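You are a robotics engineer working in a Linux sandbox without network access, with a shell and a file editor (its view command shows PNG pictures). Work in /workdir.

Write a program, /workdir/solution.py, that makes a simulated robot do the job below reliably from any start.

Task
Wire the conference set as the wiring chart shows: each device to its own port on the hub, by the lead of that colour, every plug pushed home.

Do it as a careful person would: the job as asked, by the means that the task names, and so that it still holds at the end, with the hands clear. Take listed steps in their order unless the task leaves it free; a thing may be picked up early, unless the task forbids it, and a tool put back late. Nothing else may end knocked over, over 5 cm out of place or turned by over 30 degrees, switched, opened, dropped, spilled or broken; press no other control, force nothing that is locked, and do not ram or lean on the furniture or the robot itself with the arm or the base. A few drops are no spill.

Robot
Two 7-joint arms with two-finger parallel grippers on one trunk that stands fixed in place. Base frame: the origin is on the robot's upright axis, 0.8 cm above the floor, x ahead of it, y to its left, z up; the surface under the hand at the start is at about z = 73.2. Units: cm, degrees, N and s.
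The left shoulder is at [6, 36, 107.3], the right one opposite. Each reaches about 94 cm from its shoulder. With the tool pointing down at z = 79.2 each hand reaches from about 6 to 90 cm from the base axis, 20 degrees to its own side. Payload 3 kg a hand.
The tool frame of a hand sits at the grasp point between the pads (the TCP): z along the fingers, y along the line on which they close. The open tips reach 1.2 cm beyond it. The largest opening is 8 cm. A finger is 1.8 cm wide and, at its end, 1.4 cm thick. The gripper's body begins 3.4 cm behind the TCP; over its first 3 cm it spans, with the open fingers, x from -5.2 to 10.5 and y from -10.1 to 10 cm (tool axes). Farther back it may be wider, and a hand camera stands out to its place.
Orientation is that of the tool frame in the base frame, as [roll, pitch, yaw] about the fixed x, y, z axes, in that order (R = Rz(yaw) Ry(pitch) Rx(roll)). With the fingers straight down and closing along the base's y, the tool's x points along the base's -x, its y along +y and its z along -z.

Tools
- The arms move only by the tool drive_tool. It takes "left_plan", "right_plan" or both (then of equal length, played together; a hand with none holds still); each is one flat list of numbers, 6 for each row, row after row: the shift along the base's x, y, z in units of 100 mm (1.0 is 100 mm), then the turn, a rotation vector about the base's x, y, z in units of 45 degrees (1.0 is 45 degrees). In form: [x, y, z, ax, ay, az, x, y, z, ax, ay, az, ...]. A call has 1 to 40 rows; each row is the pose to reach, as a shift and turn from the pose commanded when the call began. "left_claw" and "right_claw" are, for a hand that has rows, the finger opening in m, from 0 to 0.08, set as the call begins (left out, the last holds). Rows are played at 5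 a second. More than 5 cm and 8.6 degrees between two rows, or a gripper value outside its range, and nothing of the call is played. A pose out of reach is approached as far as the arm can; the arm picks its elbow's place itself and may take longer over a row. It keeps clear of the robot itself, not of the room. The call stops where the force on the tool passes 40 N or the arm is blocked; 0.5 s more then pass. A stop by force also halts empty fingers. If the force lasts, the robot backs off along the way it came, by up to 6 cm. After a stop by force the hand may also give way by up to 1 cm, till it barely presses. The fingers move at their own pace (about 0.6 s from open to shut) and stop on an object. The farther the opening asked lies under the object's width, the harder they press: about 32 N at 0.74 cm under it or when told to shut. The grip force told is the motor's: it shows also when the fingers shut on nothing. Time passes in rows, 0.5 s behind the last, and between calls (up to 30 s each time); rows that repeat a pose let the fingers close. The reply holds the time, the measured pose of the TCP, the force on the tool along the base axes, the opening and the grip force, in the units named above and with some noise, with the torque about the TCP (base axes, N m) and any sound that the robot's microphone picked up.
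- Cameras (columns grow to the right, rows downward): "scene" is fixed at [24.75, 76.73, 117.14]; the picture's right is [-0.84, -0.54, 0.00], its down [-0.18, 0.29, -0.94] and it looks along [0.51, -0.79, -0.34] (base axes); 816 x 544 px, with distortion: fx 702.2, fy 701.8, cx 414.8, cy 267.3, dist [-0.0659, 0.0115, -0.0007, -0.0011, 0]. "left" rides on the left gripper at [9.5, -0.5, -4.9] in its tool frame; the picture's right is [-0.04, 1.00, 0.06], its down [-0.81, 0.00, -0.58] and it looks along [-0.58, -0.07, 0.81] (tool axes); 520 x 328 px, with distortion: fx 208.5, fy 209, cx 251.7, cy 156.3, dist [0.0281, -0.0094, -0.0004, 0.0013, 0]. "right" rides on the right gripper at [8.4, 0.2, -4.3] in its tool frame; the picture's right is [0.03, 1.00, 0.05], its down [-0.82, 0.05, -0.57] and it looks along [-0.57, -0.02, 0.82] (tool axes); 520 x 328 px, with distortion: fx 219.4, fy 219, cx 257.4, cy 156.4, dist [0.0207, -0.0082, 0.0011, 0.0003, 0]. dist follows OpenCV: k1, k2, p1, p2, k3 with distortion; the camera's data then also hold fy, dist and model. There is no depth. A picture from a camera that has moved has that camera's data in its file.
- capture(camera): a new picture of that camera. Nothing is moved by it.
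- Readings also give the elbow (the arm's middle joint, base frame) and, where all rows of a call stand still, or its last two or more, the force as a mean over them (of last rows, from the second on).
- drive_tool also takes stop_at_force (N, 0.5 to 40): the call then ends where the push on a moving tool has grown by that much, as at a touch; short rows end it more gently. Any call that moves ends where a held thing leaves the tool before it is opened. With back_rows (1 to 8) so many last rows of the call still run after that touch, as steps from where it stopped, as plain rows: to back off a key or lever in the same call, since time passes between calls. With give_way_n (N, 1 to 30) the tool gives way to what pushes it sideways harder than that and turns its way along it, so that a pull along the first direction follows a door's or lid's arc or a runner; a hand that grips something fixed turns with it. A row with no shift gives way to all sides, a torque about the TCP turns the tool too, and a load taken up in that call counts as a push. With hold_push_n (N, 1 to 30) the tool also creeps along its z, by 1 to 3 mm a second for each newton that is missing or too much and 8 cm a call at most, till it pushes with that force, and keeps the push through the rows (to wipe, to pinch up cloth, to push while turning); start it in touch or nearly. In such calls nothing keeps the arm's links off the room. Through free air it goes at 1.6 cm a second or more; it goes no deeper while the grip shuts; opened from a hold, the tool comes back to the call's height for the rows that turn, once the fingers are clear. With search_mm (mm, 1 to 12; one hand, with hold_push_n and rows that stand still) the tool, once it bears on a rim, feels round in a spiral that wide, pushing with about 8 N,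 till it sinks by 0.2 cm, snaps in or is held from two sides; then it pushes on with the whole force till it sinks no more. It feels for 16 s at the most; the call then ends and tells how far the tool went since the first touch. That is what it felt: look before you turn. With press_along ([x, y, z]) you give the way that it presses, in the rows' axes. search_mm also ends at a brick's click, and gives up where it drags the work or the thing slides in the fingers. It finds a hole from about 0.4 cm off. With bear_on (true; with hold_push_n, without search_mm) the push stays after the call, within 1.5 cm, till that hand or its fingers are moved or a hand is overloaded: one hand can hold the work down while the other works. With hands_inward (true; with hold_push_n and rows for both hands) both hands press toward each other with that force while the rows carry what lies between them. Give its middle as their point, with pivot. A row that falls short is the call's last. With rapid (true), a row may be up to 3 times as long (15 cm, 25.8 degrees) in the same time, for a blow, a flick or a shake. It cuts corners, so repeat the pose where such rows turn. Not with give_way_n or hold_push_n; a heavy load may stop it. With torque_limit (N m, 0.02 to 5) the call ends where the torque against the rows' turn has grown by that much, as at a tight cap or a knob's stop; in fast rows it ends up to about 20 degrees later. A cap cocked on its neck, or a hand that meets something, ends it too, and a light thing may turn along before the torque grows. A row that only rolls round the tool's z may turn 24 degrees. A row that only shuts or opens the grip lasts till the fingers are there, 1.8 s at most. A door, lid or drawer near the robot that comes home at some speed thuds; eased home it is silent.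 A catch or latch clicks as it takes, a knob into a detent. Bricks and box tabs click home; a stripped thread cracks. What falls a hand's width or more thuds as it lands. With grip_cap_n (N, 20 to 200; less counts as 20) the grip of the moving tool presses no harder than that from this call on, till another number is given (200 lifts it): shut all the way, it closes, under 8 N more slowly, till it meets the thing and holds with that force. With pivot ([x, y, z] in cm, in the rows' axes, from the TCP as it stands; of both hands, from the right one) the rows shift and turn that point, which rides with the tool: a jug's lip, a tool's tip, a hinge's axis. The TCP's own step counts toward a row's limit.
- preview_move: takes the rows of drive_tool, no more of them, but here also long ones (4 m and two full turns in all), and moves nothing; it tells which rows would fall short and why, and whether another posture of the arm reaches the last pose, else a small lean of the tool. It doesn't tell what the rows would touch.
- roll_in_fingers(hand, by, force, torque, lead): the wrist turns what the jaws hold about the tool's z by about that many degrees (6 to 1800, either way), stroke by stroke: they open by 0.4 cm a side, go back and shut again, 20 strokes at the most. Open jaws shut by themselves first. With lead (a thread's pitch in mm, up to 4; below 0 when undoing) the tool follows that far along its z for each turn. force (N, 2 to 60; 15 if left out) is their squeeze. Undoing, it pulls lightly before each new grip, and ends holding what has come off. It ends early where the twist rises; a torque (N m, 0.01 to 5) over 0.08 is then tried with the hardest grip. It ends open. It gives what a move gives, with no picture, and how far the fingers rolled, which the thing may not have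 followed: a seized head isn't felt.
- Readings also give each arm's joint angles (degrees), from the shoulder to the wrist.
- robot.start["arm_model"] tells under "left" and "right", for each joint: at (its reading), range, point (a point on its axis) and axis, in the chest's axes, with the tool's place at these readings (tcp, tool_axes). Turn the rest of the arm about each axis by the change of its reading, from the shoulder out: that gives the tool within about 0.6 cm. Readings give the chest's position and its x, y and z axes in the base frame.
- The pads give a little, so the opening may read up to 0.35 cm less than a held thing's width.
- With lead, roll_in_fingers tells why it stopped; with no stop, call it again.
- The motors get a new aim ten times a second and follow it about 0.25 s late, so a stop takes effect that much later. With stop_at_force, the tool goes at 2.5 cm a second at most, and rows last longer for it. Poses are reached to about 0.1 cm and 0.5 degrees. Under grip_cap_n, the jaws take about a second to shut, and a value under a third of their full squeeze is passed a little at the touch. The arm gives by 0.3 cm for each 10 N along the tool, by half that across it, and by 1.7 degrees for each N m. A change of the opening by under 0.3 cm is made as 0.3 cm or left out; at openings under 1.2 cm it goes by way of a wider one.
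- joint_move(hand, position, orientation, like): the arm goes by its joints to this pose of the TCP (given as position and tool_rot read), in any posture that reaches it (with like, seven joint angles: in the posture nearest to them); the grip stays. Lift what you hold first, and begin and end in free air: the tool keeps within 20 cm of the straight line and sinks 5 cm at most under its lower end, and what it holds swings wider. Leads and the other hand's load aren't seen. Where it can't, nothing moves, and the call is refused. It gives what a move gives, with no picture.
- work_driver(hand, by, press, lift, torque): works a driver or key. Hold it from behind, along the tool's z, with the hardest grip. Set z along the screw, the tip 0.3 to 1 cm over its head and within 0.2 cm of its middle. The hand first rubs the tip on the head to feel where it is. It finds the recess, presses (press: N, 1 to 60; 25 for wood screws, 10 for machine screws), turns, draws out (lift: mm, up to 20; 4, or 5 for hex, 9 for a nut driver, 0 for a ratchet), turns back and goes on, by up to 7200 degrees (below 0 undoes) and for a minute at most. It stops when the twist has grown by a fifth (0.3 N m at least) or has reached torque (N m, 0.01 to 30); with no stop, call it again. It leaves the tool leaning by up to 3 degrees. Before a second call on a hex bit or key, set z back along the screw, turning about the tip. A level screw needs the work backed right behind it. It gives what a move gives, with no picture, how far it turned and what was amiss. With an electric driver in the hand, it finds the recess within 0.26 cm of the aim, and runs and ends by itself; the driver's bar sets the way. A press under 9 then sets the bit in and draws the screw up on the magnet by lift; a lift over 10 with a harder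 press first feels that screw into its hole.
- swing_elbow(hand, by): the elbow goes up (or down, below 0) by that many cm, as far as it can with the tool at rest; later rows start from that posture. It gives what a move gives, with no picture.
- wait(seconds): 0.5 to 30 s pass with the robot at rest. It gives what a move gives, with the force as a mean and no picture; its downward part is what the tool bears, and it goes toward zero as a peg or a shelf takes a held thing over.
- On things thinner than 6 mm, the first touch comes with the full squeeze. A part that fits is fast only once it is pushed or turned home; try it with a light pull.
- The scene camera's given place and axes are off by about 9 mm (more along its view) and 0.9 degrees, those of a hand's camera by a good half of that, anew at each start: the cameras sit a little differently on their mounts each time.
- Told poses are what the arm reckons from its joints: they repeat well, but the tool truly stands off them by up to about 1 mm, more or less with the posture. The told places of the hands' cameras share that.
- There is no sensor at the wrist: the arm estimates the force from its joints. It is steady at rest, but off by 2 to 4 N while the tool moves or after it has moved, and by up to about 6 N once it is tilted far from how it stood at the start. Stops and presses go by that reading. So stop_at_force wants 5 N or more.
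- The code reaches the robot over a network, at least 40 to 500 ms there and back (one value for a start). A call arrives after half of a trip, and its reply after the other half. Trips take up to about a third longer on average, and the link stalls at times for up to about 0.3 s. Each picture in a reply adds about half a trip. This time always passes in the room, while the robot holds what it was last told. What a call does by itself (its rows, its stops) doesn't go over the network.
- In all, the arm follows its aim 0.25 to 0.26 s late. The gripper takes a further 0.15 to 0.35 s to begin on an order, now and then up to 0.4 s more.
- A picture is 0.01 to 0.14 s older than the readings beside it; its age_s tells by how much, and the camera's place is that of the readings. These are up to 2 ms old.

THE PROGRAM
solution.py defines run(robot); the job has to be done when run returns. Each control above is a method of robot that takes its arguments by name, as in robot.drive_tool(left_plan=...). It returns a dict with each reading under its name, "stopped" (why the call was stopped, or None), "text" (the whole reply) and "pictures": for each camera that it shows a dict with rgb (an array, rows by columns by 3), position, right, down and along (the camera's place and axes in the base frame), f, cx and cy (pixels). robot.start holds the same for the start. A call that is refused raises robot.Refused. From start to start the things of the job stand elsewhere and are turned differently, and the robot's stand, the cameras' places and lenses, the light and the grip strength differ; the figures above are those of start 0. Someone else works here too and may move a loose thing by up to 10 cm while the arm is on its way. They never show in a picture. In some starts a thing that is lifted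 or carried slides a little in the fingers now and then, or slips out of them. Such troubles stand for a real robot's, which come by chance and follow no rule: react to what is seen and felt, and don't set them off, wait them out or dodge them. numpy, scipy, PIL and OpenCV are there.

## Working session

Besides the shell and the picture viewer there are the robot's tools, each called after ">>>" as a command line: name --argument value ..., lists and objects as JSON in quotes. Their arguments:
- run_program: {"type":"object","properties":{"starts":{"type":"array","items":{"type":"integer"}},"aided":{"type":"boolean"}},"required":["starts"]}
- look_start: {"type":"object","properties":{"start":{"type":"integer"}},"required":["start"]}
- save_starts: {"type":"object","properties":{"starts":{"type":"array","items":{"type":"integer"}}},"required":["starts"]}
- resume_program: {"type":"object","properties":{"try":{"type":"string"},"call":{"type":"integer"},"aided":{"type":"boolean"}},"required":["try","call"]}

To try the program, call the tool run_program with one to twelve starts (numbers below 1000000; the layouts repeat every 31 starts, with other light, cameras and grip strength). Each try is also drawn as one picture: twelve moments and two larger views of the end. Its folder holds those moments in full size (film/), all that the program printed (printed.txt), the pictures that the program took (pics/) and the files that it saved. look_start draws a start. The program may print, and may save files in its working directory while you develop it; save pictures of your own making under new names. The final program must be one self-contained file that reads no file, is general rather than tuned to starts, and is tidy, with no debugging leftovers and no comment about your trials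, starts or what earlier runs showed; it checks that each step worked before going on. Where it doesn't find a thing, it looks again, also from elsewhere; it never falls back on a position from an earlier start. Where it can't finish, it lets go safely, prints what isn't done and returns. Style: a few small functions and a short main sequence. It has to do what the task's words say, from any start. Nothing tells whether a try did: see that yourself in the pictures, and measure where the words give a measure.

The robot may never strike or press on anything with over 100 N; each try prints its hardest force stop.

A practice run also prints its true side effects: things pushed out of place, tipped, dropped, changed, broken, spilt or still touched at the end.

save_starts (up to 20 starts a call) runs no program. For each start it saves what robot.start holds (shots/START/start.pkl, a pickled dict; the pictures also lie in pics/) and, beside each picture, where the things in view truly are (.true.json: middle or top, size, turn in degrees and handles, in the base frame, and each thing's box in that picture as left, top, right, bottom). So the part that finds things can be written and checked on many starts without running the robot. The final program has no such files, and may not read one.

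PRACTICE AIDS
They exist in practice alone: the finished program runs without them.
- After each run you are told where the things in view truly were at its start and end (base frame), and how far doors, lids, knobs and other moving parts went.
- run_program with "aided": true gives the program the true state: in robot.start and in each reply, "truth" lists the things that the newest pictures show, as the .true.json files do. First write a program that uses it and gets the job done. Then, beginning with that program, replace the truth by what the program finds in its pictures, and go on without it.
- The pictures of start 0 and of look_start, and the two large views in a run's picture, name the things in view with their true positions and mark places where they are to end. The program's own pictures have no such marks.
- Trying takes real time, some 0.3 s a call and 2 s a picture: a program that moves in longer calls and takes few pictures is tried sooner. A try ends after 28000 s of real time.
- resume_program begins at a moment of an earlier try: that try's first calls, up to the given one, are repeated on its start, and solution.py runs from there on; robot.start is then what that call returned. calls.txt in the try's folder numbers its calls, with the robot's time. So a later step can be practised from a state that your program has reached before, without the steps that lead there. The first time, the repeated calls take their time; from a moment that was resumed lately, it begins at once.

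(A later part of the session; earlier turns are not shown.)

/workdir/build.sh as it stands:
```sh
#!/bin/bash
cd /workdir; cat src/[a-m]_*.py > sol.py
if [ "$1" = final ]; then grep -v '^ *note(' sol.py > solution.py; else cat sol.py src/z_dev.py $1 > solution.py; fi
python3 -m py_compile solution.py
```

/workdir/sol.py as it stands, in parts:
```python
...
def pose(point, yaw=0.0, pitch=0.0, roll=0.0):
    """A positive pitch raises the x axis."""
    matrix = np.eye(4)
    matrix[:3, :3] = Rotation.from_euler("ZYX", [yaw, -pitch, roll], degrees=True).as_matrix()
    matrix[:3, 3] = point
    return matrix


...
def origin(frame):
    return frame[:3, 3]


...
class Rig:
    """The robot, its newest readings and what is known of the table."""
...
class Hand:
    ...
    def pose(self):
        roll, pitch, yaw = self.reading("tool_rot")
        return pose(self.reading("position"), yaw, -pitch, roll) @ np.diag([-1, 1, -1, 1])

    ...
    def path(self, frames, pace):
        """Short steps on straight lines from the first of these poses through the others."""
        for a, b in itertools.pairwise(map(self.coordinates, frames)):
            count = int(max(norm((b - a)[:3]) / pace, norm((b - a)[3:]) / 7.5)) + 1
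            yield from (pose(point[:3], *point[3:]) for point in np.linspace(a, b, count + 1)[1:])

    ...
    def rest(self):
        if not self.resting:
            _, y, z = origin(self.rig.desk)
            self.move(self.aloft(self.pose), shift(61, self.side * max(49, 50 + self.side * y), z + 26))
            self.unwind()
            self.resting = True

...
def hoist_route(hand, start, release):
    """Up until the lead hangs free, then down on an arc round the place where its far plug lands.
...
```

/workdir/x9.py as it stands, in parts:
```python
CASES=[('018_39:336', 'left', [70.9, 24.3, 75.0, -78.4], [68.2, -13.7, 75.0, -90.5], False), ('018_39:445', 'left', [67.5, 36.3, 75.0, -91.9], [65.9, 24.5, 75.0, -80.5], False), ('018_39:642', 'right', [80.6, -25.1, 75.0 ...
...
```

```bash
cd /workdir && cat src/h_insert.py src/i_main.py src/z_dev.py; cat x9.py
```

```text
# ---------------------------------------------------------------- plugging in

def sight_port(rig, hand, colour, name, lean):
    """Measure the port once more, looking past the side of the fingers."""
    slack = own_side(colour) * (1 if name == "hub" else -1)
    stations = [rig.seat(colour, name) @ pose((-back, slack * aside, rise), 0, lean)
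                for back, aside, rise in ((3, 6.8, 3), (4, 9, 4), (3, -6.5, 3.5))]
    for station in (station for station in stations if rig.has_room(station, 2)):
        carry(rig, hand, station)
        frame, match = refine_box([hand.look()], name, rig.boxes[name], [colour])
        note("port", name, frame, match)
        if match > 0.8 and norm(origin(frame) - origin(rig.boxes[name])) < 0.6:
            rig.boxes[name] = frame
            return
    rig.doubted.add(name)
    raise Setback(f"the {name} box is not where it was")


def push_home(hand, home, ahead, tip):
    """Feel for the socket and push until the plug snaps in; `home` is where the TCP will then be."""
    def left_to_go():
        return (home - origin(hand.pose)) @ ahead

    hand.press(ahead, 18, left_to_go() + 1.5)
    note("press", left_to_go(), hand.reading("wrist_force"), hand.snapped)
    if not hand.snapped and left_to_go() > tip - 0.3:
        hand.drive(np.zeros((5, 6)), hold_push_n=22, search_mm=4, press_along=ahead.tolist())
        note("search", origin(hand.pose) - home, hand.snapped)
    if left_to_go() < tip - 0.3:
        hand.press(ahead, 31, left_to_go() + 1.5)
    note("home", origin(hand.pose) - home, hand.load(ahead), hand.snapped)
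    hand.unload(ahead)
    return hand.snapped


def push_from_behind(hand, ahead):
    """Press on the back of a plug that sticks in its socket; there the fingers cannot slide."""
    hand.taken_at = None
    hand.nudge(-3.2 * ahead - 0.25 * UP, 0.6)
    hand.set_gap(0.7)
    hand.press(ahead, 31, 4)
    note("thumb", hand.reading("wrist_force"), hand.gap, hand.snapped)
    hand.nudge(-0.8 * ahead, 0.3)


def plug_in(rig, hand, colour, name, plug):
    spare = hand.spare_reach(rig.seat(colour, name) @ pose((0, 0, 1), 0, LEAN))
    lean = LEAN + np.clip(4 * (2 - spare), 0, 10)
    held, tip = take(rig, hand, colour, plug_grip(rig, colour, plug, FIRM_GRIP + (lean - LEAN) / 100, lean)), LEADS[colour].tip
    sight_port(rig, hand, colour, name, lean + 2)
    seat, hand.snapped = rig.seat(colour, name), False
    hand.move(raised(seat @ shift(-3) @ inv(held), 2), seat @ shift(-tip - 1.2) @ inv(held))
    hand.move(seat @ shift(-tip - 0.3) @ inv(held), pace=0.3)
    for last_try in (False, True):
        if push_home(hand, origin(seat @ inv(held)), seat[:3, 0], tip):
            break
        stuck = hand.nudge(-(tip + 0.7) * seat[:3, 0], 0.15, guard=10) or hand.nudge(-0.7 * UP, 0.1, guard=6)
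        note("stuck", stuck)
        if not stuck:
            hand.move(raised(hand.pose, 2.5) @ shift(-1.5))
            rig.doubted.add(name)
            raise Setback(f"the {colour} plug missed its socket in the {name} box")
        hand.set_gap(hand.gap + 0.7)
        hand.nudge(-0.3 * seat[:3, 0], 0.3)
        if last_try:
            push_from_behind(hand, seat[:3, 0])
        else:
            hand.set_gap(0)
    rig.plugged[colour, name] = hand.snapped
    let_go(hand)

# ---------------------------------------------------------------- the job

def recover(rig):
    """Put back what a hand still holds, lift the hands, and forget what may have changed."""
    rig.survey = None
    for hand in rig.hands:
        if hand.taken_at is not None:
            if hand.gap > 0.15 and rig.on_desk(hand.pose)[2] > 3.2:
                with suppress(Setback):
                    lay_down(rig, hand, hand.taken_at)
            with suppress(Setback):
                let_go(hand)


def repeat(rig, step, *details, tries=6):
    """Call a step until it reports that its work is done; tells whether it came to that."""
    for _ in range(tries):
        try:
            while rig.doubted:
                name = rig.doubted.pop()
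                locate_box(rig, name, rig.on_desk(rig.boxes[name])[1], 8)
                back_box(rig, name)
            if step(rig, *details):
                return True
        except Setback as setback:
            print(f"setback: {setback}")
            note("SETBACK", setback)
            rig.patience -= 1
            if not rig.patience:
                raise
            recover(rig)
    return False


def is_loose(rig, colour):
    return not any(colour in port for port in rig.plugged)


def outward(colour, y):
    """How far this place on the desk is from the lead's port on the hub, toward its device."""
    return own_side(colour) * (y - BOXES["hub"].ports[colour])


def clear_side(rig, colour):
    """Take other loose leads off this lead's side of the table, sparing those that are wired soon."""
    chart, side = survey(rig), outward(colour, GRID[..., 1]) > -6
    waiting = [other for other in LEADS if other != colour and is_loose(rig, other)]
    for other in waiting:
        if area(chart.masks[other] & side) > 0.35 * area(chart.masks[other]):
            nuisance = 0.6 * side
            for weight, third in zip((1, 0.1), [third for third in waiting if third != other]):
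                nuisance += weight * np.maximum(0, 1 - distances(chart.masks[third]) / 6)
            if hoist(rig, other, lambda head, tail: look_up(nuisance, np.linspace(head, tail, 35)).sum() + 0.01 * abs(head[1])):
                return False
    return True


def port_hands(rig, colour, name):
    """The hands that reach this port, the better one first."""
    home = rig.seat(colour, name) @ pose((0, 0, 1), 0, LEAN + 2)
    hands = sorted(rig.hands, key=lambda hand: -hand.spare_reach(home))
    return hands if hands[1].spare_reach(home) > 1.5 else hands[:1]


def serving_hand(rig, colour, name, plug):
    """A hand that can take this plug firmly and bring it to the port, if any can."""
    firm = [grip for grip in body_grips(rig, colour, plug) if grip.height == FIRM_GRIP]
    return next((hand for hand in port_hands(rig, colour, name) for grip in firm if hand.spare_reach(grip.frame) > 0), None)


def free_ends(rig, colour):
    """The lead's loose plugs, the one that is nearer to its port on the hub first."""
    return sorted(survey(rig).loose[colour], key=lambda plug: abs(outward(colour, rig.on_desk(plug)[1])))


def lay_out(rig, colour):
    """Stretch a loose lead out in front of its two ports, with both plugs free to be taken."""
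    def cost(head, tail):
        aside = outward(colour, (head[1] + tail[1]) / 2) - SPAN / 2
        return 0.25 * (abs(head[0] - 7) + abs(tail[0] - 9) + abs(aside)) + 1.5 * max(0, tail[0] - 12)

    ends = free_ends(rig, colour)
    if sum(grip.height == FIRM_GRIP for plug in ends for grip in body_grips(rig, colour, plug)) == 2:
        x, y, _ = rig.on_desk(ends[1])
        if 3.5 < x < 13 and 25 < outward(colour, y) < 48 and norm(origin(ends[1] - ends[0])) > SPAN - 8:
            return True
    return not hoist(rig, colour, cost)


def connect(rig, colour, name):
    """Plug one end of a lead in, or else lay it where a hand that serves the port can take it."""
    if (colour, name) in rig.plugged:
        return True
    if not free_ends(rig, colour):
        haul_in(rig, colour)
        return False
    plug = free_ends(rig, colour)[0 if name == "hub" else -1]
    if hand := serving_hand(rig, colour, name, plug):
        plug_in(rig, hand, colour, name, plug)
        return True
    fetch(rig, colour, plug, port_hands(rig, colour, name))
    return False


def wire(rig, colour):
    if is_loose(rig, colour):
        repeat(rig, clear_side, colour)
        repeat(rig, lay_out, colour)
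    if repeat(rig, connect, colour, "hub"):
        repeat(rig, connect, colour, LEADS[colour].device)


def report(rig):
    for name, box in BOXES.items():
        for colour in box.ports:
            if not rig.plugged.get((colour, name)):
                state = "pushed home in" if (colour, name) in rig.plugged else "plugged into"
                print(f"not done: the {colour} lead is not {state} the {name} box")


def run(robot):
    rig = Rig(robot)
    try:
        locate_everything(rig)
        for name in ("power", "network", "hub", "speaker", "camera"):
            back_box(rig, name)
        for _ in range(2):
            for colour in LEADS:
                wire(rig, colour)
            survey(rig)
    except Setback as setback:
        print(f"given up: {setback}")
        recover(rig)
    for hand in rig.hands:
        with suppress(Setback):
            hand.rest()
    report(rig)

# ======== dev
import pickle as _pk, time as _time, traceback as _tb
np.set_printoptions(precision=2,suppress=True,linewidth=200)
DEV={'log':open('log.txt','w') if __name__!='sol' else None,'truth':{}, 'plugs':[], 'views':[], 'rig':None,'n':0,'t0':_time.time()}
def _fmt(a):
    if isinstance(a,np.ndarray) and a.shape==(4,4):
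        e=Rotation.from_matrix(a[:3,:3]).as_euler('ZYX',degrees=True)*[1,-1,1]
        return '<%.2f %.2f %.2f|%.1f %.1f %.1f>'%(*origin(a),*e)
    if isinstance(a,(float,np.floating)): return '%.2f'%a
    return str(a)
def note(*a):
    a=list(a); rig=DEV['rig']
    if a[0] in('box','port'):
        T=a[2]; a[2]=inv(rig.desk)@T
        if a[1] in DEV['truth']: a+=['ERR',inv(DEV['truth'][a[1]])@T]
    if a[0] in('hover','held'):
        T=a[2]; a[2]=inv(rig.desk)@T if a[0]=='hover' else ''
        P=[pose(t['centre'],t['yaw']+90,t['tilt']-90)@shift((1-LEADS[a[1]].tip)/2) for t in DEV['plugs'] if a[1] in t['name']]
        if P: a+=['ERR',min((inv(G)@T for G in P),key=lambda E:norm(origin(E)))]
    print('%4.0f #%d'%(rig.reply['time'],len(DEV['views'])),*map(_fmt,a),file=DEV['log'],flush=True)
_look=Hand.look
def look(self):
    r=self.rig.robot.capture(camera=self.name); picture=r['pictures'][self.name]
    DEV['plugs']=[t for t in r.get('truth',[]) if 'plug' in t['name']]
    for t in r.get('truth',[]):
        for n in BOXES:
            if n in t['name'] and 'yaw' in t: DEV['truth'][n]=pose((*t['centre'][:2],t['foot_top_z'][0]),t['yaw']+90)@shift(-5.5)
    v=View(picture, told_pose(picture) @ inv(self.told_mount), self.mount, self.gap)
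    DEV['views'].append((self.name,picture,v.hand,self.mount,v.gap,r.get('truth'))); return v
Hand.look=look
_ri=Rig.__init__
def ri(self,robot): _ri(self,robot); DEV['rig']=self
Rig.__init__=ri
_dr=Hand.drive
def dr(self,rows,gap=None,guard=None,**k):
    r=_dr(self,rows,gap,guard,**k); t=self.rig.reply['text']
    h=[l for l in t.split('\n') if 'heard' in l and 'snap' not in l]
    J=self.reading('joint angles'); w=abs(J[0])>100
    DEV[self.name]=w
    h+=[l[l.find('('):] for l in t.split('\n') if 'out of reach' in l]
    if h and not r and 'heard' not in h[0]:
        if self.rig.reply['time']-DEV.get('last',-99)<15: return r
        DEV['last']=self.rig.reply['time']
    if h or (r and guard is None and not k) or (r and 'leave' in str(self.rig.reply['stopped'])): note('EVENT',h,self.rig.reply['stopped'],inv(self.rig.desk)@self.pose)
    return r
Hand.drive=dr
_si=Survey.__init__
def si(self,views,desk,solids):
    _si(self,views,desk,solids); DEV['n']+=1
    im=np.zeros(GRID.shape,np.uint8)
    for k,v in enumerate(views):
        rgb=v.sample(v.rgb,self.points); m=self.source==k
        im[m]=np.clip(rgb*170/np.median(rgb[m&~self.hidden].max(1)),0,255)[m][:,::-1] if (m&~self.hidden).any() else 0
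    im[self.hidden]=90
    for c,m in self.masks.items(): im[m]={'red':(0,0,255),'black':(0,0,0),'yellow':(0,255,255),'blue':(255,60,0)}[c]
    cv2.imwrite('map%02d.png'%DEV['n'],im[::-1,::-1]); note('map',DEV['n'])
    DEV.setdefault('maps',[]).append((len(DEV['views']),len(views),desk.copy(),dict(DEV['rig'].boxes),set(DEV['rig'].plugged)))
Survey.__init__=si
def dev_run(f):
    def run(robot):
        try: f(robot)
        except BaseException: print(_tb.format_exc()[-400:])
        finally:
            _pk.dump((DEV['views'],DEV.get('maps')),open('views.pkl','wb'))
    return run
if 'run' in globals(): run=dev_run(run)
CASES=[('018_39:336', 'left', [70.9, 24.3, 75.0, -78.4], [68.2, -13.7, 75.0, -90.5], False), ('018_39:445', 'left', [67.5, 36.3, 75.0, -91.9], [65.9, 24.5, 75.0, -80.5], False), ('018_39:642', 'right', [80.6, -25.1, 75.0, -75.1], [62.2, 21.8, 75.0, 109.5], False), ('018_39:897', 'left', [68.0, -13.6, 75.0, -91.7], [62.6, 19.9, 75.0, -90.5], False), ('018_39:1137', 'left', [62.4, 19.4, 75.0, -98.3], [70.2, -13.3, 75.0, -80.5], False), ('018_39:1199', 'right', [70.2, -13.4, 75.0, -78.7], [65.9, 12.3, 75.0, 99.5], True), ('018_41:375', 'left', [56.0, 28.3, 75.4, -85.8], [60.3, -16.4, 75.4, -103.5], False), ('018_41:592', 'right', [74.8, -27.5, 75.4, -84.1], [57.3, 27.6, 75.4, 96.5], True), ('018_41:673', 'left', [56.3, -10.0, 75.4, -148.0], [54.4, 53.4, 75.4, 96.5], False), ('018_41:907', 'left', [60.2, -16.4, 75.4, -89.9], [56.3, 19.4, 75.4, -93.5], False), ('018_41:1169', 'left', [56.3, 19.5, 75.4, -92.2], [63.0, -22.1, 75.4, -83.5], False), ('018_43:347', 'left', [57.5, 21.8, 74.8, -78.0], [60.3, -21.6, 74.8, -95.5], False), ('018_43:599', 'right', [65.5, -8.9, 74.8, 75.3], [56.7, 24.2, 74.8, 94.5], False), ('018_43:659', 'left', [56.8, 24.1, 74.8, 96.8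], [54.5, 52.2, 74.8, 94.5], False), ('018_43:841', 'left', [60.0, -22.2, 74.8, -78.0], [54.3, 30.1, 74.8, -95.5], False), ('018_43:1131', 'left', [54.4, 30.0, 74.8, -92.1], [60.5, -23.6, 74.8, -85.5], False), ('018_48:267', 'left', [50.9, 54.4, 75.0, 111.0], [59.9, -25.9, 75.0, -85.5], False), ('018_48:329', 'right', [54.7, 25.3, 75.0, -28.0], [55.5, 3.8, 75.0, 104.5], False), ('018_48:412', 'left', [60.2, 4.9, 75.0, 57.0], [57.7, 28.0, 75.0, -85.5], False), ('018_48:496', 'left', [52.5, 31.0, 75.0, 102.0], [57.7, 28.0, 75.0, -85.5], False), ('018_48:577', 'left', [54.5, 28.9, 75.0, 43.4], [57.7, 28.0, 75.0, -85.5], False), ('018_48:797', 'right', [55.6, 21.3, 75.0, 113.7], [53.7, 27.7, 75.0, 114.5], True), ('018_52:430', 'left', [53.4, 63.6, 75.5, 100.3], [64.4, -6.2, 75.5, -77.5], False), ('018_52:505', 'left', [52.4, 36.7, 75.5, -52.4], [64.4, -6.2, 75.5, -77.5], False), ('018_52:576', 'left', [63.0, 28.0, 75.5, -58.5], [57.2, 35.2, 75.5, -77.5], False), ('018_52:835', 'left', [62.6, -9.3, 75.5, -85.2], [57.6, 33.3, 75.5, -77.5], False), ('018_52:1056', 'left', [64.3, -6.5, 75.5, -82.8], [54.2, 30.5, 75.5, -87.5], False), ('018_52:1280', 'left', [54.1, 30.5, 75.5, -87.9], [65.2, -10.1, 75.5, -77.5], False), ('018_61:284', 'left', [47.6, 47.7, 75.3, 68.2], [59.6, -7.1, 75.3, -87.5], False), ('018_61:515', 'right', [69.4, -18.2, 75.3, -61.8], [51.3, 30.0, 75.3, 112.5], False), ('018_61:580', 'left', [64.7, -2.2, 75.3, -70.6], [52.9, 32.4, 75.3, -77.5], False), ('018_61:764', 'left', [59.6, -7.3, 75.3, -90.7], [51.8, 28.0, 75.3, -87.5], False), ('018_61:950', 'left', [51.8, 27.8, 75.3, -89.7], [62.8, -12.6, 75.3, -77.5], False), ('023_65:296', 'left', [55.5, 3.6, 75.1, -102.3], [55.2, -28.8, 75.1, -102.0], False), ('023_65:356', 'left', [60.8, 36.5, 75.1, 89.3], [56.5,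 7.1, 75.1, -102.0], False), ('023_65:554', 'right', [63.9, -42.5, 75.1, -98.4], [57.1, 25.1, 75.1, 108.0], False), ('023_65:631', 'right', [56.9, 24.9, 75.1, 107.4], [57.1, 25.1, 75.1, 108.0], False), ('023_65:860', 'right', [57.0, 25.0, 75.1, 109.1], [59.1, 25.1, 75.1, 88.0], False), ('023_65:921', 'left', [58.9, 24.4, 75.1, 93.8], [56.5, 9.1, 75.1, -102.0], False), ('023_65:996', 'left', [55.2, -28.8, 75.1, -100.7], [62.3, 2.9, 75.1, -102.0], False), ('023_65:1179', 'left', [62.3, 2.9, 75.1, -102.0], [55.2, -28.8, 75.1, -102.0], False), ('023_65:1239', 'right', [63.6, 5.6, 75.1, 68.8], [58.0, -4.9, 75.1, 88.0], False), ('023_70:295', 'left', [70.8, 24.3, 75.1, -79.0], [67.9, -13.8, 75.1, -90.5], False), ('023_70:398', 'left', [66.6, 35.9, 75.1, -91.5], [63.6, 24.1, 75.1, -80.5], False), ('023_70:582', 'right', [80.7, -25.3, 75.1, -75.9], [62.0, 21.8, 75.1, 109.5], False), ('023_70:652', 'left', [72.6, -11.7, 75.1, -81.1], [64.3, 20.1, 75.1, -80.5], False), ('023_70:845', 'left', [68.0, -13.7, 75.1, -85.9], [62.3, 19.8, 75.1, -90.5], False), ('023_70:1150', 'left', [62.5, 19.8, 75.1, -88.4], [69.9, -13.4, 75.1, -80.5], True), ('023_70:1228', 'left', [62.4, 19.3, 75.1, -120.4], [69.9, -13.4, 75.1, -80.5], False), ('023_70:1292', 'right', [70.1, -13.6, 75.1, -75.8], [66.0, 10.2, 75.1, 99.5], False), ('023_73:321', 'left', [64.0, 2.8, 75.0, -109.5], [53.4, -30.3, 75.0, -101.0], False), ('023_73:378', 'left', [65.3, 11.5, 75.0, -109.2], [63.0, 8.6, 75.0, -101.0], False), ('023_73:591', 'right', [56.1, -42.1, 75.0, -74.7], [63.3, 20.7, 75.0, 89.0], True), ('023_73:675', 'left', [62.6, -7.1, 75.0, 59.5], [65.4, -0.0, 75.0, -91.0], False), ('023_73:862', 'left', [53.4, -30.4, 75.0, -98.7], [57.5, 1.5, 75.0, -111.0], False), ('023_73:929', 'right', [57.6, -32.0, 75.0, -101.0],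 [60.3, -5.2, 75.0, 79.0], False), ('023_73:1156', 'left', [57.5, 1.5, 75.0, -111.4], [53.4, -30.3, 75.0, -101.0], False), ('023_73:1214', 'right', [61.3, 4.3, 75.0, 68.7], [57.2, -10.7, 75.0, 79.0], False), ('023_75:271', 'left', [51.7, 39.2, 75.0, 118.2], [65.0, 1.9, 75.0, -68.0], False), ('023_75:347', 'right', [64.9, 1.9, 75.0, -67.7], [57.5, 8.5, 75.0, 102.0], False), ('023_75:523', 'right', [76.6, -34.0, 75.0, -76.1], [52.9, 30.0, 75.0, 112.0], False), ('023_75:591', 'left', [65.3, -1.1, 75.0, -73.4], [58.2, 14.8, 75.0, -78.0], False), ('023_75:773', 'right', [57.6, 8.7, 75.0, 101.1], [52.9, 30.0, 75.0, 112.0], False), ('023_75:831', 'left', [66.2, -2.1, 75.0, -57.8], [54.7, 12.0, 75.0, -88.0], False), ('023_75:997', 'left', [54.7, 11.7, 75.0, -89.3], [63.7, -20.8, 75.0, -78.0], False), ('023_75:1055', 'right', [63.7, -20.8, 75.0, -77.1], [58.3, 4.6, 75.0, 102.0], False), ('023_79:294', 'left', [50.9, 54.4, 75.7, 112.5], [60.5, -26.0, 75.7, -85.0], True), ('023_79:379', 'right', [54.2, 12.9, 75.7, -70.8], [55.9, 3.7, 75.7, 105.0], False), ('023_79:459', 'left', [61.5, 31.3, 75.7, -107.5], [57.8, 27.9, 75.7, -85.0], False), ('023_79:652', 'right', [55.6, 21.1, 75.7, 112.4], [53.8, 27.6, 75.7, 115.0], False), ('023_84:256', 'left', [67.1, 11.3, 76.4, -81.5], [61.2, -23.3, 76.4, -95.0], False), ('023_84:315', 'left', [56.3, 3.3, 76.4, -86.2], [61.7, 16.9, 76.4, -85.0], False), ('023_84:622', 'left', [70.0, -2.1, 76.4, 38.9], [60.1, 12.8, 76.4, -85.0], False), ('023_84:817', 'left', [61.1, -23.3, 76.4, -87.7], [58.1, 12.6, 76.4, -95.0], False), ('023_84:1036', 'left', [58.0, 12.3, 76.4, -97.9], [63.2, -23.1, 76.4, -85.0], False), ('023_84:1107', 'right', [61.7, 12.4, 76.4, 82.4], [61.0, 2.8, 76.4, 95.0], False), ('023_85:306', 'left', [67.6, 34.0, 74.5, 57.1], [59.5, -22.3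, 74.5, -109.0], False), ('023_85:378', 'left', [57.6, 28.4, 74.5, 100.3], [63.0, 7.8, 74.5, -89.0], False), ('023_85:485', 'left', [61.2, 42.5, 74.5, 102.1], [60.9, 9.8, 74.5, -89.0], False), ('023_85:684', 'left', [59.6, -21.6, 74.5, -104.8], [67.1, 1.9, 74.5, -89.0], False), ('023_85:755', 'right', [59.2, -42.5, 74.5, -105.8], [60.8, 19.8, 74.5, 101.0], True), ('023_85:840', 'left', [66.7, -14.0, 74.5, 21.7], [58.9, 9.7, 74.5, -99.0], False), ('023_85:1404', 'left', [67.2, 1.3, 74.5, -90.7], [61.5, -22.2, 74.5, -89.0], False), ('023_85:1471', 'right', [59.8, 12.5, 74.5, 100.0], [61.2, -8.2, 74.5, 91.0], False), ('023_85:1540', 'right', [61.2, -8.4, 74.5, 90.6], [61.2, -8.2, 74.5, 101.0], False), ('023_89:364', 'left', [58.5, 17.5, 75.8, 169.7], [68.8, -11.6, 75.8, -86.0], False), ('023_89:437', 'left', [58.5, 44.8, 75.8, 94.7], [58.0, 57.8, 75.8, 104.0], False), ('023_89:976', 'left', [66.6, 22.2, 75.8, -24.3], [61.5, -22.1, 75.8, -96.0], False), ('023_89:1044', 'left', [58.7, 20.6, 75.8, 93.1], [60.9, 15.9, 75.8, -86.0], False), ('023_89:1257', 'left', [61.5, -21.9, 75.8, -87.9], [58.7, 17.8, 75.8, -96.0], False), ('023_89:1332', 'left', [69.1, -10.8, 75.8, -87.2], [65.3, 10.2, 75.8, -96.0], False), ('023_89:1404', 'right', [75.0, -33.8, 75.8, -81.0], [59.3, 9.8, 75.8, 104.0], False), ('023_89:1694', 'left', [65.5, 10.0, 75.8, -93.7], [63.5, -22.0, 75.8, -86.0], False), ('029_104:417', 'left', [64.1, 2.9, 74.9, -112.0], [50.7, -31.7, 74.9, -111.5], False), ('029_104:484', 'left', [65.5, 11.7, 74.9, -104.6], [60.3, 5.2, 74.9, -101.5], False), ('029_104:677', 'right', [56.7, -31.0, 74.9, -80.3], [61.7, -17.6, 74.9, 78.5], False), ('029_104:763', 'right', [57.6, -42.9, 74.9, -106.7], [63.8, 22.8, 74.9, 78.5], True), ('029_104:870', 'right', [58.4, -35.1, 74.9, -43.6], [63.8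, 22.8, 74.9, 78.5], False), ('029_104:942', 'left', [63.8, 22.9, 74.9, 78.0], [57.1, -0.3, 74.9, -111.5], False), ('029_104:1148', 'left', [50.8, -31.8, 74.9, -108.7], [57.5, 1.7, 74.9, -111.5], False), ('029_104:1349', 'left', [57.5, 1.7, 74.9, -110.4], [50.7, -31.7, 74.9, -111.5], False), ('029_104:1416', 'right', [64.3, 1.2, 74.9, 58.8], [57.1, -10.5, 74.9, 78.5], False), ('029_110:322', 'left', [50.9, 54.3, 74.6, 111.8], [59.9, -26.0, 74.6, -85.5], True), ('029_110:412', 'right', [54.2, 11.0, 74.6, -60.2], [55.5, 3.8, 74.6, 104.5], False), ('029_110:498', 'left', [59.0, 30.4, 74.6, -122.9], [57.7, 28.0, 74.6, -85.5], False), ('029_110:697', 'right', [55.7, 20.9, 74.6, 115.4], [55.7, 27.9, 74.6, 94.5], False), ('029_110:768', 'left', [55.8, 28.0, 74.6, 91.8], [55.3, 57.9, 74.6, 94.5], False), ('029_110:976', 'left', [52.1, -10.1, 74.6, -3.7], [54.0, 23.7, 74.6, -95.5], False), ('029_110:1056', 'left', [53.3, 37.4, 74.6, 92.7], [54.0, 23.7, 74.6, -95.5], False), ('029_110:1278', 'left', [54.0, 23.5, 74.6, -95.7], [59.3, -18.0, 74.6, -85.5], False), ('029_110:1352', 'right', [59.1, -19.5, 74.6, -90.5], [56.6, 15.9, 74.6, 94.5], True), ('029_110:1444', 'right', [70.5, -0.7, 74.6, 10.8], [56.6, 15.9, 74.6, 94.5], False), ('029_110:1475', 'right', [70.5, -0.8, 74.6, 11.0], [56.6, 15.9, 74.6, 94.5], False), ('029_110:1506', 'right', [70.5, -0.8, 74.6, 11.2], [56.6, 15.9, 74.6, 94.5], False), ('029_110:1537', 'right', [70.5, -0.8, 74.6, 10.2], [56.6, 15.9, 74.6, 94.5], False), ('029_110:1772', 'right', [53.2, -17.6, 74.6, -17.3], [56.6, 15.9, 74.6, 94.5], False), ('029_110:1833', 'right', [69.8, -1.0, 74.6, 32.7], [56.6, 15.9, 74.6, 94.5], False), ('029_63:415', 'left', [64.9, 12.0, 76.1, -86.3], [68.2, -16.8, 76.1, -83.0], False), ('029_63:494', 'right', [65.0, 18.5, 76.1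, 85.7], [68.7, -4.6, 76.1, 97.0], False), ('029_63:771', 'left', [69.2, 3.0, 76.1, 55.3], [63.0, 8.8, 76.1, -83.0], False), ('029_63:1009', 'right', [69.3, -4.3, 76.1, 88.7], [56.9, 26.2, 76.1, 107.0], False), ('029_63:1085', 'left', [68.4, -7.1, 76.1, -61.5], [58.8, 10.3, 76.1, -93.0], False), ('029_63:1354', 'left', [58.7, 10.2, 76.1, -92.8], [64.7, -21.2, 76.1, -83.0], False), ('029_63:1432', 'right', [61.4, 14.1, 76.1, 86.5], [61.8, 2.6, 76.1, 97.0], False), ('029_68:340', 'left', [72.6, 42.6, 75.5, 82.1], [58.5, -26.8, 75.5, -97.5], False), ('029_68:555', 'right', [66.9, -37.4, 75.5, -71.7], [66.2, -18.4, 75.5, 92.5], False), ('029_68:633', 'right', [58.5, -27.3, 75.5, -97.5], [61.5, -48.7, 75.5, -87.5], False), ('029_68:762', 'right', [63.7, -8.0, 75.5, 103.2], [58.2, 27.3, 75.5, 92.5], False), ('029_68:972', 'right', [57.7, -19.0, 75.5, 112.7], [56.2, 27.2, 75.5, 112.5], False), ('029_68:1166', 'right', [56.3, 27.1, 75.5, 109.7], [61.8, -10.6, 75.5, 92.5], False), ('029_71:370', 'left', [62.9, 57.9, 75.8, 67.7], [64.9, -1.4, 75.8, -77.0], False), ('029_71:633', 'left', [58.6, -19.2, 75.8, -83.0], [57.9, 54.3, 75.8, 93.0], False), ('029_71:698', 'left', [58.1, -18.8, 75.8, -84.8], [57.9, 54.3, 75.8, 93.0], False), ('029_71:970', 'right', [66.5, -19.2, 75.8, -97.9], [60.0, 14.4, 75.8, 93.0], False), ('029_71:1076', 'left', [53.5, -17.0, 75.8, -82.5], [61.9, -21.6, 75.8, -87.0], False), ('029_76:353', 'left', [67.9, 1.1, 74.9, -107.9], [52.4, -29.4, 74.9, -112.0], False), ('029_76:549', 'right', [67.1, 2.9, 74.9, 56.4], [53.6, -23.5, 74.9, 98.0], False), ('029_76:674', 'right', [61.3, -42.2, 74.9, -75.3], [65.1, 21.1, 74.9, 78.0], True), ('029_76:792', 'right', [60.7, -41.8, 74.9, -49.3], [65.1, 21.1, 74.9, 78.0], False), ('029_76:868', 'left', [65.0, 21.3, 74.9, 76.8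], [59.7, -4.3, 74.9, -102.0], False), ('029_76:1131', 'right', [54.0, -23.1, 74.9, 94.4], [63.2, 21.5, 74.9, 98.0], False), ('029_76:1340', 'right', [63.3, 21.5, 74.9, 95.6], [58.5, -10.2, 74.9, 78.0], False), ('029_77:364', 'right', [55.1, 26.3, 75.0, 93.3], [60.4, -15.9, 75.0, 92.5], False), ('029_77:450', 'left', [65.1, 9.7, 75.0, -86.7], [61.5, 6.2, 75.0, -87.5], False), ('029_77:663', 'right', [68.7, -45.7, 75.0, -96.1], [58.6, 26.1, 75.0, 92.5], False), ('029_77:902', 'right', [60.4, -16.0, 75.0, 92.7], [56.6, 26.0, 75.0, 112.5], False), ('029_77:1112', 'right', [56.7, 26.0, 75.0, 110.5], [60.0, -5.9, 75.0, 92.5], False), ('029_78:344', 'right', [63.6, 3.3, 74.8, -67.3], [61.2, -55.6, 74.8, -101.0], False), ('029_78:410', 'left', [63.3, 9.9, 74.8, -102.8], [60.2, 6.5, 74.8, -91.0], False), ('029_78:594', 'right', [57.1, 0.7, 74.8, 86.4], [58.6, 26.5, 74.8, 89.0], False), ('029_78:780', 'right', [61.2, -55.5, 74.8, -99.1], [58.6, 26.5, 74.8, 89.0], False), ('029_78:980', 'right', [58.7, 26.5, 74.8, 86.5], [58.0, -7.5, 74.8, 89.0], False), ('029_90:308', 'left', [61.0, 9.9, 75.6, -113.5], [58.5, -13.8, 75.6, -102.5], False), ('029_90:374', 'left', [69.9, 47.5, 75.6, 86.6], [61.6, 10.1, 75.6, -92.5], False), ('029_90:578', 'left', [58.5, -13.8, 75.6, -102.8], [58.0, -25.8, 75.6, -102.5], False), ('029_90:648', 'left', [68.3, -0.8, 75.6, 66.9], [59.3, 4.2, 75.6, -102.5], False), ('029_90:854', 'left', [57.4, -25.9, 75.6, -96.3], [59.4, 6.2, 75.6, -102.5], False), ('029_90:930', 'right', [65.4, -29.6, 75.6, -104.7], [63.1, -0.0, 75.6, 87.5], False), ('029_90:1173', 'left', [59.4, 6.1, 75.6, -101.7], [60.0, -25.9, 75.6, -92.5], False), ('029_90:1239', 'right', [63.0, 9.7, 75.6, 75.5], [60.9, -5.9, 75.6, 87.5], False), ('029_91:384', 'left', [64.0, 14.7, 76.1, -94.6], [60.8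, -21.4, 76.1, -90.5], False), ('029_91:455', 'right', [60.6, -21.3, 76.1, -90.4], [66.5, -49.4, 76.1, -90.5], False), ('029_91:522', 'left', [60.5, 39.1, 76.1, 102.9], [63.1, 10.6, 76.1, -90.5], False), ('029_91:608', 'left', [65.3, 10.4, 76.1, -102.2], [63.1, 10.6, 76.1, -90.5], False), ('029_91:805', 'left', [67.8, -4.4, 76.1, 71.7], [63.0, 4.6, 76.1, -90.5], False), ('029_91:1021', 'right', [66.7, -49.2, 76.1, -90.4], [59.2, 24.6, 76.1, 109.5], False), ('029_91:1103', 'left', [59.3, 24.8, 76.1, 101.8], [59.0, 6.6, 76.1, -100.5], False), ('029_91:1190', 'right', [74.9, -46.6, 76.1, -72.5], [63.0, 0.6, 76.1, 89.5], False), ('029_91:1274', 'right', [63.9, 0.7, 76.1, 118.4], [63.0, 0.6, 76.1, 89.5], False), ('029_91:1469', 'left', [59.2, 6.6, 76.1, -102.8], [60.7, -25.4, 76.1, -90.5], False), ('029_91:1539', 'right', [61.0, 11.7, 76.1, 110.5], [61.0, -1.4, 76.1, 89.5], False)]
def preview(hand,frames):
    s=hand.pose; n=len(frames); frames=[frames[k] for k in np.linspace(0,n-1,min(n,40)).round().astype(int)]
    rows=[np.r_[origin(f)-origin(s),Rotation.from_matrix(f[:3,:3]@s[:3,:3].T).as_rotvec(degrees=True)] for f in frames]
    try: return hand.rig.robot.preview_move(**{hand.name+'_plan':(np.array(rows)/(10,10,10,45,45,45)).ravel().tolist()})['text']
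    except hand.rig.robot.Refused as e: return 'REFUSED '+str(e)
def run(robot):
    rig=Rig(robot); f=open('prev.txt','w')
    for name,h,a,b,short in CASES:
        if not short: continue
        hand=rig.hands[h=='right']
        for x in rig.hands: x.rest()
        a,b=[pose(q[:3],q[3],14) for q in (a,b)]
        frames=list(hand.path([hand.pose,a],8))[::2]+[x for leg in hoist_route(hand,a,b) for x in leg]
        print(name,h,short,preview(hand,frames)[:330].replace('\n','|'))
```

```bash
cd /workdir && cat c13.py; cat ed.py; cat sm.sh; tail -n 14 x9.py | cut -c1-200 | tail -n 3; cat src/d_leads.py
```

```text
import re,glob,pickle,numpy as np
from sol import *
C=[]
for f in sorted(glob.glob('runs/0[12][839]*/log.txt')):
    run=f.split('/')[1]
    if run[:3] not in('018','023','029'): continue
    desk=pickle.load(open(f'runs/{run}/views.pkl','rb'))[1][0][2]; L=open(f).read().split('\n')
    for i,l in enumerate(L):
        w=l.split()
        if len(w)>3 and w[2]=='hoist':
            m=[list(map(float,re.split(r'[ |]',x))) for x in re.findall(r'<(.*?)>',l)]
            nxt=[]
            for x in L[i+1:]:
                if ' map ' in x: break
                nxt.append(x)
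            a,b=[desk@pose((*q[:2],1.45),q[3],14) for q in m]
            C.append((run[:3]+'_'+run[9:]+':'+w[0],w[-2],[round(float(v),1) for v in (*origin(a),heading(a))],[round(float(v),1) for v in (*origin(b),heading(b))],any('fell short' in x for x in nxt)))
print(len(C),sum(c[-1] for c in C)); open('tmp/cases.txt','w').write(repr(C))
def sub(f,a,b):
    s=open('src/'+f).read(); assert s.count(a)==1,(f,a,s.count(a)); open('src/'+f,'w').write(s.replace(a,b))
def between(f,a,b,new):
    s=open('src/'+f).read(); i=s.index(a); j=s.index(b,i) if b else len(s); open('src/'+f,'w').write(s[:i]+new+s[j:])
#!/bin/bash
# short log: sm.sh run [from to]
awk -v a=${2:-0} -v b=${3:-99999} '$1>=a && $1<=b' runs/$1/log.txt | grep -Ev " (seated|map|box|push|${SKIP:-XXX}) " | python3 -c "
import sys,re
for l in sys.stdin:
    l=l.strip(); w=l.split(); t=w[2] if len(w)>2 else ''
    if t=='hover':
        m=re.findall(r'<(.*?)>',l); e=re.split(r'[ |]',m[1]) if len(m)>1 else ['']*6; p=re.split(r'[ |]',m[0])
        print('   %s hov p%s m%s E(%s %s %s p%s)'%(w[1],p[4],l.split('>')[1].split()[0],e[0],e[1],e[2],e[4]),end=''); continue
    if t=='grip': print(' gap',w[3],end=''); continue
    if t=='port': print(' port',w[3],end=''); continue
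    if t in('press','home','search','thumb','stuck'): print(' '+re.sub(r' +',' ',' '.join(w[2:4] if t=='press' else w[2:])).replace('False','F').replace('True','T'),end=''); continue
    l=re.sub(r'\(the readings.*one|; the commanded pose.*one|\(1 is at the shoulder\)','',l)
    if t in('hoist','fetch'): l=re.sub(r'<(\S+) (\S+) \S+\|(\S+) .*?>',lambda m:'[%.0f %.0f] %.0f'%tuple(map(float,m.groups())),l)
    print('\n'+re.sub(r'\[ +','[',re.sub(r' +',' ',l))[:${W:-175}],end='')
print()"
        a,b=[pose(q[:3],q[3],14) for q in (a,b)]
        frames=list(hand.path([hand.pose,a],8))[::2]+[x for leg in hoist_route(hand,a,b) for x in leg]
        print(name,h,short,preview(hand,frames)[:330].replace('\n','|'))

# ---------------------------------------------------------------- finding the table and the leads

CELL = 0.15
GRID = lattice(steps(0.7, 34, CELL), steps(-62, 62, CELL), 0.45)
ON_TABLE = (1, 1, 0.05, 10, 8, 8)  # how freely a plug may lie: x, y, z, yaw, pitch, roll


def area(mask):
    return mask.sum() * CELL ** 2


def patches(mask, least):
    """The connected parts of the mask that have at least this area."""
    _, labels, stats, _ = cv2.connectedComponentsWithStats(mask.astype(np.uint8))
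    return mask & (stats[labels, cv2.CC_STAT_AREA] * CELL ** 2 > least)


def distances(mask):
    return CELL * cv2.distanceTransform((~mask).astype(np.uint8), cv2.DIST_L2, 5)


def look_up(values, points):
    """The values that a map of the desk holds at these points."""
    cells = ((points - GRID[0, 0])[:, :2] / CELL).astype(int).clip(0, np.array(values.shape) - 1)
    return values[cells[:, 0], cells[:, 1]]


def find_desk(views, guess):
    """The table's front edge: the strongest straight change of colour near the guess."""
    strip, best = lattice(steps(-14, 14, 0.25), steps(-40, 40, 1), 0), (guess, 0.0)
    for yaw in steps(-24, 24, 0.5):
        frame, change = guess @ pose((0, 0, 0), yaw), 0
        for view in views:
            seen = view.sample(view.seen, place(frame, strip)) > 0.99
            light = np.log(view.sample(view.rgb, place(frame, strip)) + 6)
            change += (np.clip(light[3:] - light[:-3], -0.3, 0.3) * (seen[3:] & seen[:-3])[..., None]).sum(1)
        strength = norm(change, axis=1)
        if strength.max() > best[1]:
            best = frame @ shift(strip[strength.argmax(), 0, 0] + 0.4), strength.max()
    return best[0]


def lead_colours(rgb, seen):
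    """Where a top view shows each lead's colour, judged against the table round about."""
    def peaks(strength, least):
        return (strength > least) & (strength > 0.4 * cv2.dilate(strength, disc(4)))

    rgb = cv2.GaussianBlur(rgb, (0, 0), 0.7)
    table = cv2.medianBlur(np.where(seen[..., None], rgb, np.median(rgb[seen], axis=0)).astype(np.uint8), 51)
    red, green, blue = cv2.split(np.log((rgb + 3) / (table + 3.0)))
    dark = cv2.morphologyEx(np.log(rgb[..., :2].max(2) * seen + 3), cv2.MORPH_BLACKHAT, disc(1.2 / CELL))
    masks = {"red": peaks(red - green, np.maximum(0.22, 0.7 * (green - blue))),
             "blue": peaks(blue - red, np.maximum(0.4, -0.8 * green))}
    other = cv2.dilate((masks["red"] | masks["blue"]).astype(np.uint8), disc(1)) > 0
    masks["yellow"] = peaks(red - blue, np.maximum(0.3, 2 * (red - green))) & (red > -0.45) & ~other
    masks["black"] = peaks(dark, 0.5) & ~other & ~masks["yellow"]
    return masks


class Survey:
    """A map of the leads on the table, put together from several views."""

    def __init__(self, views, desk, solids):
        self.desk, self.views, self.points = desk, views, place(desk, GRID)
        self.masks = {colour: np.zeros(GRID.shape[:2], bool) for colour in LEADS}
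        self.source, nearest = np.zeros(GRID.shape[:2], int), np.full(GRID.shape[:2], np.inf)
        for number, view in enumerate(views):
            free = view.seen.copy()
            for frame, *extent in solids:
                view.cover(free, place(frame, corners(*extent)))
            seen = view.sample(cv2.erode(free, disc(2)), self.points) > 0.99
            distance = np.where(seen, norm(self.points - origin(view.camera), axis=2), np.inf)
            for colour, mask in lead_colours(view.sample(view.rgb, self.points), seen).items():
                self.masks[colour] = np.where(distance < nearest, mask, self.masks[colour])
            self.source[distance < nearest] = number
            nearest = np.minimum(nearest, distance)
        self.hidden = np.isinf(nearest)
        self.masks = {colour: patches(mask, 0.5) for colour, mask in self.masks.items()}

    def others(self, colour, *plugs):
        """Where the other leads lie. Specks on these plugs, which mirror any colour, are left out."""
        shiny = np.any([within(self.points, plug, (-2.5, 3.3), (-1.2, 1.2)) for plug in plugs], axis=0)
        return np.any([mask & ~shiny | patches(mask, 2.5) for other, mask in self.masks.items() if other != colour], axis=0)

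    def plugs(self, colour):
        """Poses of what looks like a plug of this colour with its cable, the likeliest first."""
        lead, span = LEADS[colour], steps(-4.2, 4.2, CELL)
        image = np.where(self.masks[colour], 1, 0.4 * (self.others(colour) | self.hidden)).astype(np.float32)
        yaws, scores = steps(0, 350, 10), []
        for yaw in yaws:
            x, y, _ = np.moveaxis(place(pose((0, 0, 0), -yaw), lattice(span, span, 0)), -1, 0)
            edge = np.maximum(abs(x) - BODY / 2, abs(y) - lead.width / 2)
            tail = (abs(y) < 0.3) & (abs(x) > BODY / 2) & (abs(x) < 4)
            parts = ((1, (edge < 0) & (abs(y) > 0.25)), (-1, (edge > 0.25) & (edge < 0.7) & (abs(y) > 0.6)),
                     (0.3, tail & (x < 0)), (-0.3, tail & (x > 0)))
            scores.append(cv2.filter2D(image, -1, sum(weight * part / part.sum() for weight, part in parts)))
        score, turn, found = np.max(scores, axis=0), np.argmax(scores, axis=0), []
        while score.max() > 0.65:
            cell = np.unravel_index(score.argmax(), score.shape)
            guess = lying(self.desk, colour, self.desk @ pose(GRID[cell], yaws[turn[cell]]), -6)
            plug, match = fit_plug(self.views[self.source[cell]], colour, guess, ON_TABLE, 0.6)
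            if score.max() + match > 1.45:
                found.append(lying(self.desk, colour, plug))
            score[norm(GRID - GRID[cell], axis=2) < 5] = 0
        return found


TINTS = {"red": (1, -1, 0), "blue": (-1, 0, 1), "yellow": (2, 0, -2), "black": (0, -1, 0)}


def perch(colour, plug):
    """The height of a plug's middle over the table when it lies tilted like this."""
    lead, (along, across, flat) = LEADS[colour], abs(plug[2, :3])
    thickness = lead.height * np.hypot(across, flat) if colour == "black" else lead.width * across + lead.height * flat
    return (BODY * along + thickness) / 2


def lying(desk, colour, plug, pitch=0.0, roll=0.0):
    """This plug as it would lie on the table with this tilt."""
    frame = pose((*origin(plug)[:2], origin(desk)[2]), heading(plug), pitch, roll)
    return raised(frame, perch(colour, frame))


def plug_outline(view, colour, frame):
    """Points on the body's outline, in the plug's frame, and their outward normals in the picture."""
    lead = LEADS[colour]
    half = np.array([BODY, lead.width, lead.height]) / 2
    if colour == "black":
        turns = np.radians(steps(0, 340, 20))
        shape = np.array([(x, np.cos(turn), np.sin(turn)) for x in (-1, 1) for turn in turns])
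        shape = np.concatenate([shape * (half - bevel) for bevel in ((0.08, 0, 0), (0, 0.08, 0.08))])
    else:
        shape = np.concatenate([corners(*[(-1, 1)] * 3) * (half - bevel) for bevel in 0.08 * (1 - np.eye(3))])
    pixels = view.project(place(frame, shape))
    hull, points, normals = cv2.convexHull(pixels, returnPoints=False).ravel(), [], []
    for a, b in zip(hull, np.roll(hull, -1)):
        side = pixels[b] - pixels[a]
        count = round(min(norm(side), 60) / 2)
        points += [shape[a] + (k + 0.5) / count * (shape[b] - shape[a]) for k in range(count)]
        normals += [np.array([side[1], -side[0]]) / max(norm(side), 1)] * count
    return np.reshape(points, (-1, 3)), np.reshape(normals, (-1, 2))


def plug_edges(view, colour, frame, reach):
    """For each outline point in sight, the nearest clear edge of that colour and its clearness."""
    points, normals = plug_outline(view, colour, frame)
    reach = max(2.0, reach * view.lens[0, 0] / norm(origin(frame) - origin(view.camera)))
    offsets = steps(-reach - 2.5, reach + 2.5, 0.5)
    pixels = view.project(place(frame, points))
    lines = (pixels[:, None] + offsets[:, None] * normals[:, None]).astype(np.float32)
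    rgb = cv2.remap(cv2.GaussianBlur(view.rgb, (0, 0), 0.8), lines, None, cv2.INTER_CUBIC)
    tint = np.log(np.maximum(rgb, 0) + 4) @ TINTS[colour]
    clear = np.clip((tint[:, :-10] - tint[:, 10:] - 0.15) / 0.3, 0, 1)
    strength = clear * norm(np.gradient(np.sqrt(np.maximum(rgb, 0)), axis=1), axis=2)[:, 5:-5]
    best = (strength * (1 - 0.5 * (offsets[5:-5] / reach) ** 2)).argmax(1)
    weights = strength ** 2 * (abs(np.arange(strength.shape[1]) - best[:, None]) <= 3) + 1e-12
    edges = pixels + normals * (weights @ offsets[5:-5] / weights.sum(1))[:, None]
    clear = clear[np.arange(len(best)), best]
    seen = cv2.remap(view.seen, (edges + 2 * normals)[None].astype(np.float32), None, cv2.INTER_NEAREST)[0] > 0
    used = seen if colour == "black" else seen | (clear > 0.5)
    return points[used], normals[used], edges[used], clear[used]


def fit_plug(view, colour, guess, spread, reach):
    """Fit the body's outline: the plug's pose and the share of the outline that is confirmed.

    `spread` is the guess's uncertainty in x, y, z, yaw, pitch and roll. A plug tilts over its lower edges.
    """
    def moved(x):
        frame = level @ pose(x[:3] * spread[:3], *tilt + x[3:] * spread[3:])
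        return raised(frame, perch(colour, frame) - perch(colour, guess))

    def misses(x):
        return ((view.project(place(moved(x), points)) - edges) * normals).sum(1)

    x, level = np.zeros(6), pose(origin(guess), heading(guess))
    tilt = angles(inv(level) @ guess)
    for share in (1, 1, 0.6, 0.4, 0.2, 0.1, 0.1):
        points, normals, edges, clear = plug_edges(view, colour, moved(x), share * reach)
        if clear.sum() < 6:
            return guess, 0.0
        for tolerance in np.array([8, 4, 2, 2]) * share + 0.5:
            slopes = np.array([misses(x + step) - misses(x - step) for step in 0.1 * np.eye(6)]).T / 0.2
            weight = 0.5 * clear / (1 + (misses(x) / tolerance) ** 2) / tolerance ** 2
            x = x - np.linalg.solve(weight * slopes.T @ slopes + np.eye(6), weight * slopes.T @ misses(x) + x)
    return moved(x), np.mean(clear * (abs(misses(x)) < 1.2))
```

```bash
cd /workdir && sed -i "s/any('fell short' in x for x in nxt)))/[round(float(v),1) for v in (*origin(desk),heading(desk))],any('fell short' in x for x in nxt)))/" c13.py && python3 c13.py && cat > x9b.py <<'EOF'
def preview(hand,frames):
    s=hand.pose; n=len(frames); frames=[frames[k] for k in np.linspace(0,n-1,min(n,40)).round().astype(int)]
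    rows=[np.r_[origin(f)-origin(s),Rotation.from_matrix(f[:3,:3]@s[:3,:3].T).as_rotvec(degrees=True)] for f in frames]
    try: return hand.rig.robot.preview_move(**{hand.name+'_plan':(np.array(rows)/(10,10,10,45,45,45)).ravel().tolist()})
    except hand.rig.robot.Refused as e: return {'text':'REFUSED '+str(e)}
def run(robot):
    rig=Rig(robot)
    for x in rig.hands: x.rest()
    for name,h,a,b,d,short in [CASES[0],CASES[7]]:
        hand=rig.hands[h=='right']
        a,b=[pose(q[:3],q[3],14) for q in (a,b)]
        frames=list(hand.path([hand.pose,a],8))[::2]+[x for leg in hoist_route(hand,a,b) for x in leg]
        r=preview(hand,frames); print({k:v for k,v in r.items() if 'left' not in k and 'right' not in k})
EOF
(echo -n "CASES="; cat tmp/cases.txt; echo; cat x9b.py) > x9.py; ./build.sh x9.py
```

```text
171 11
```

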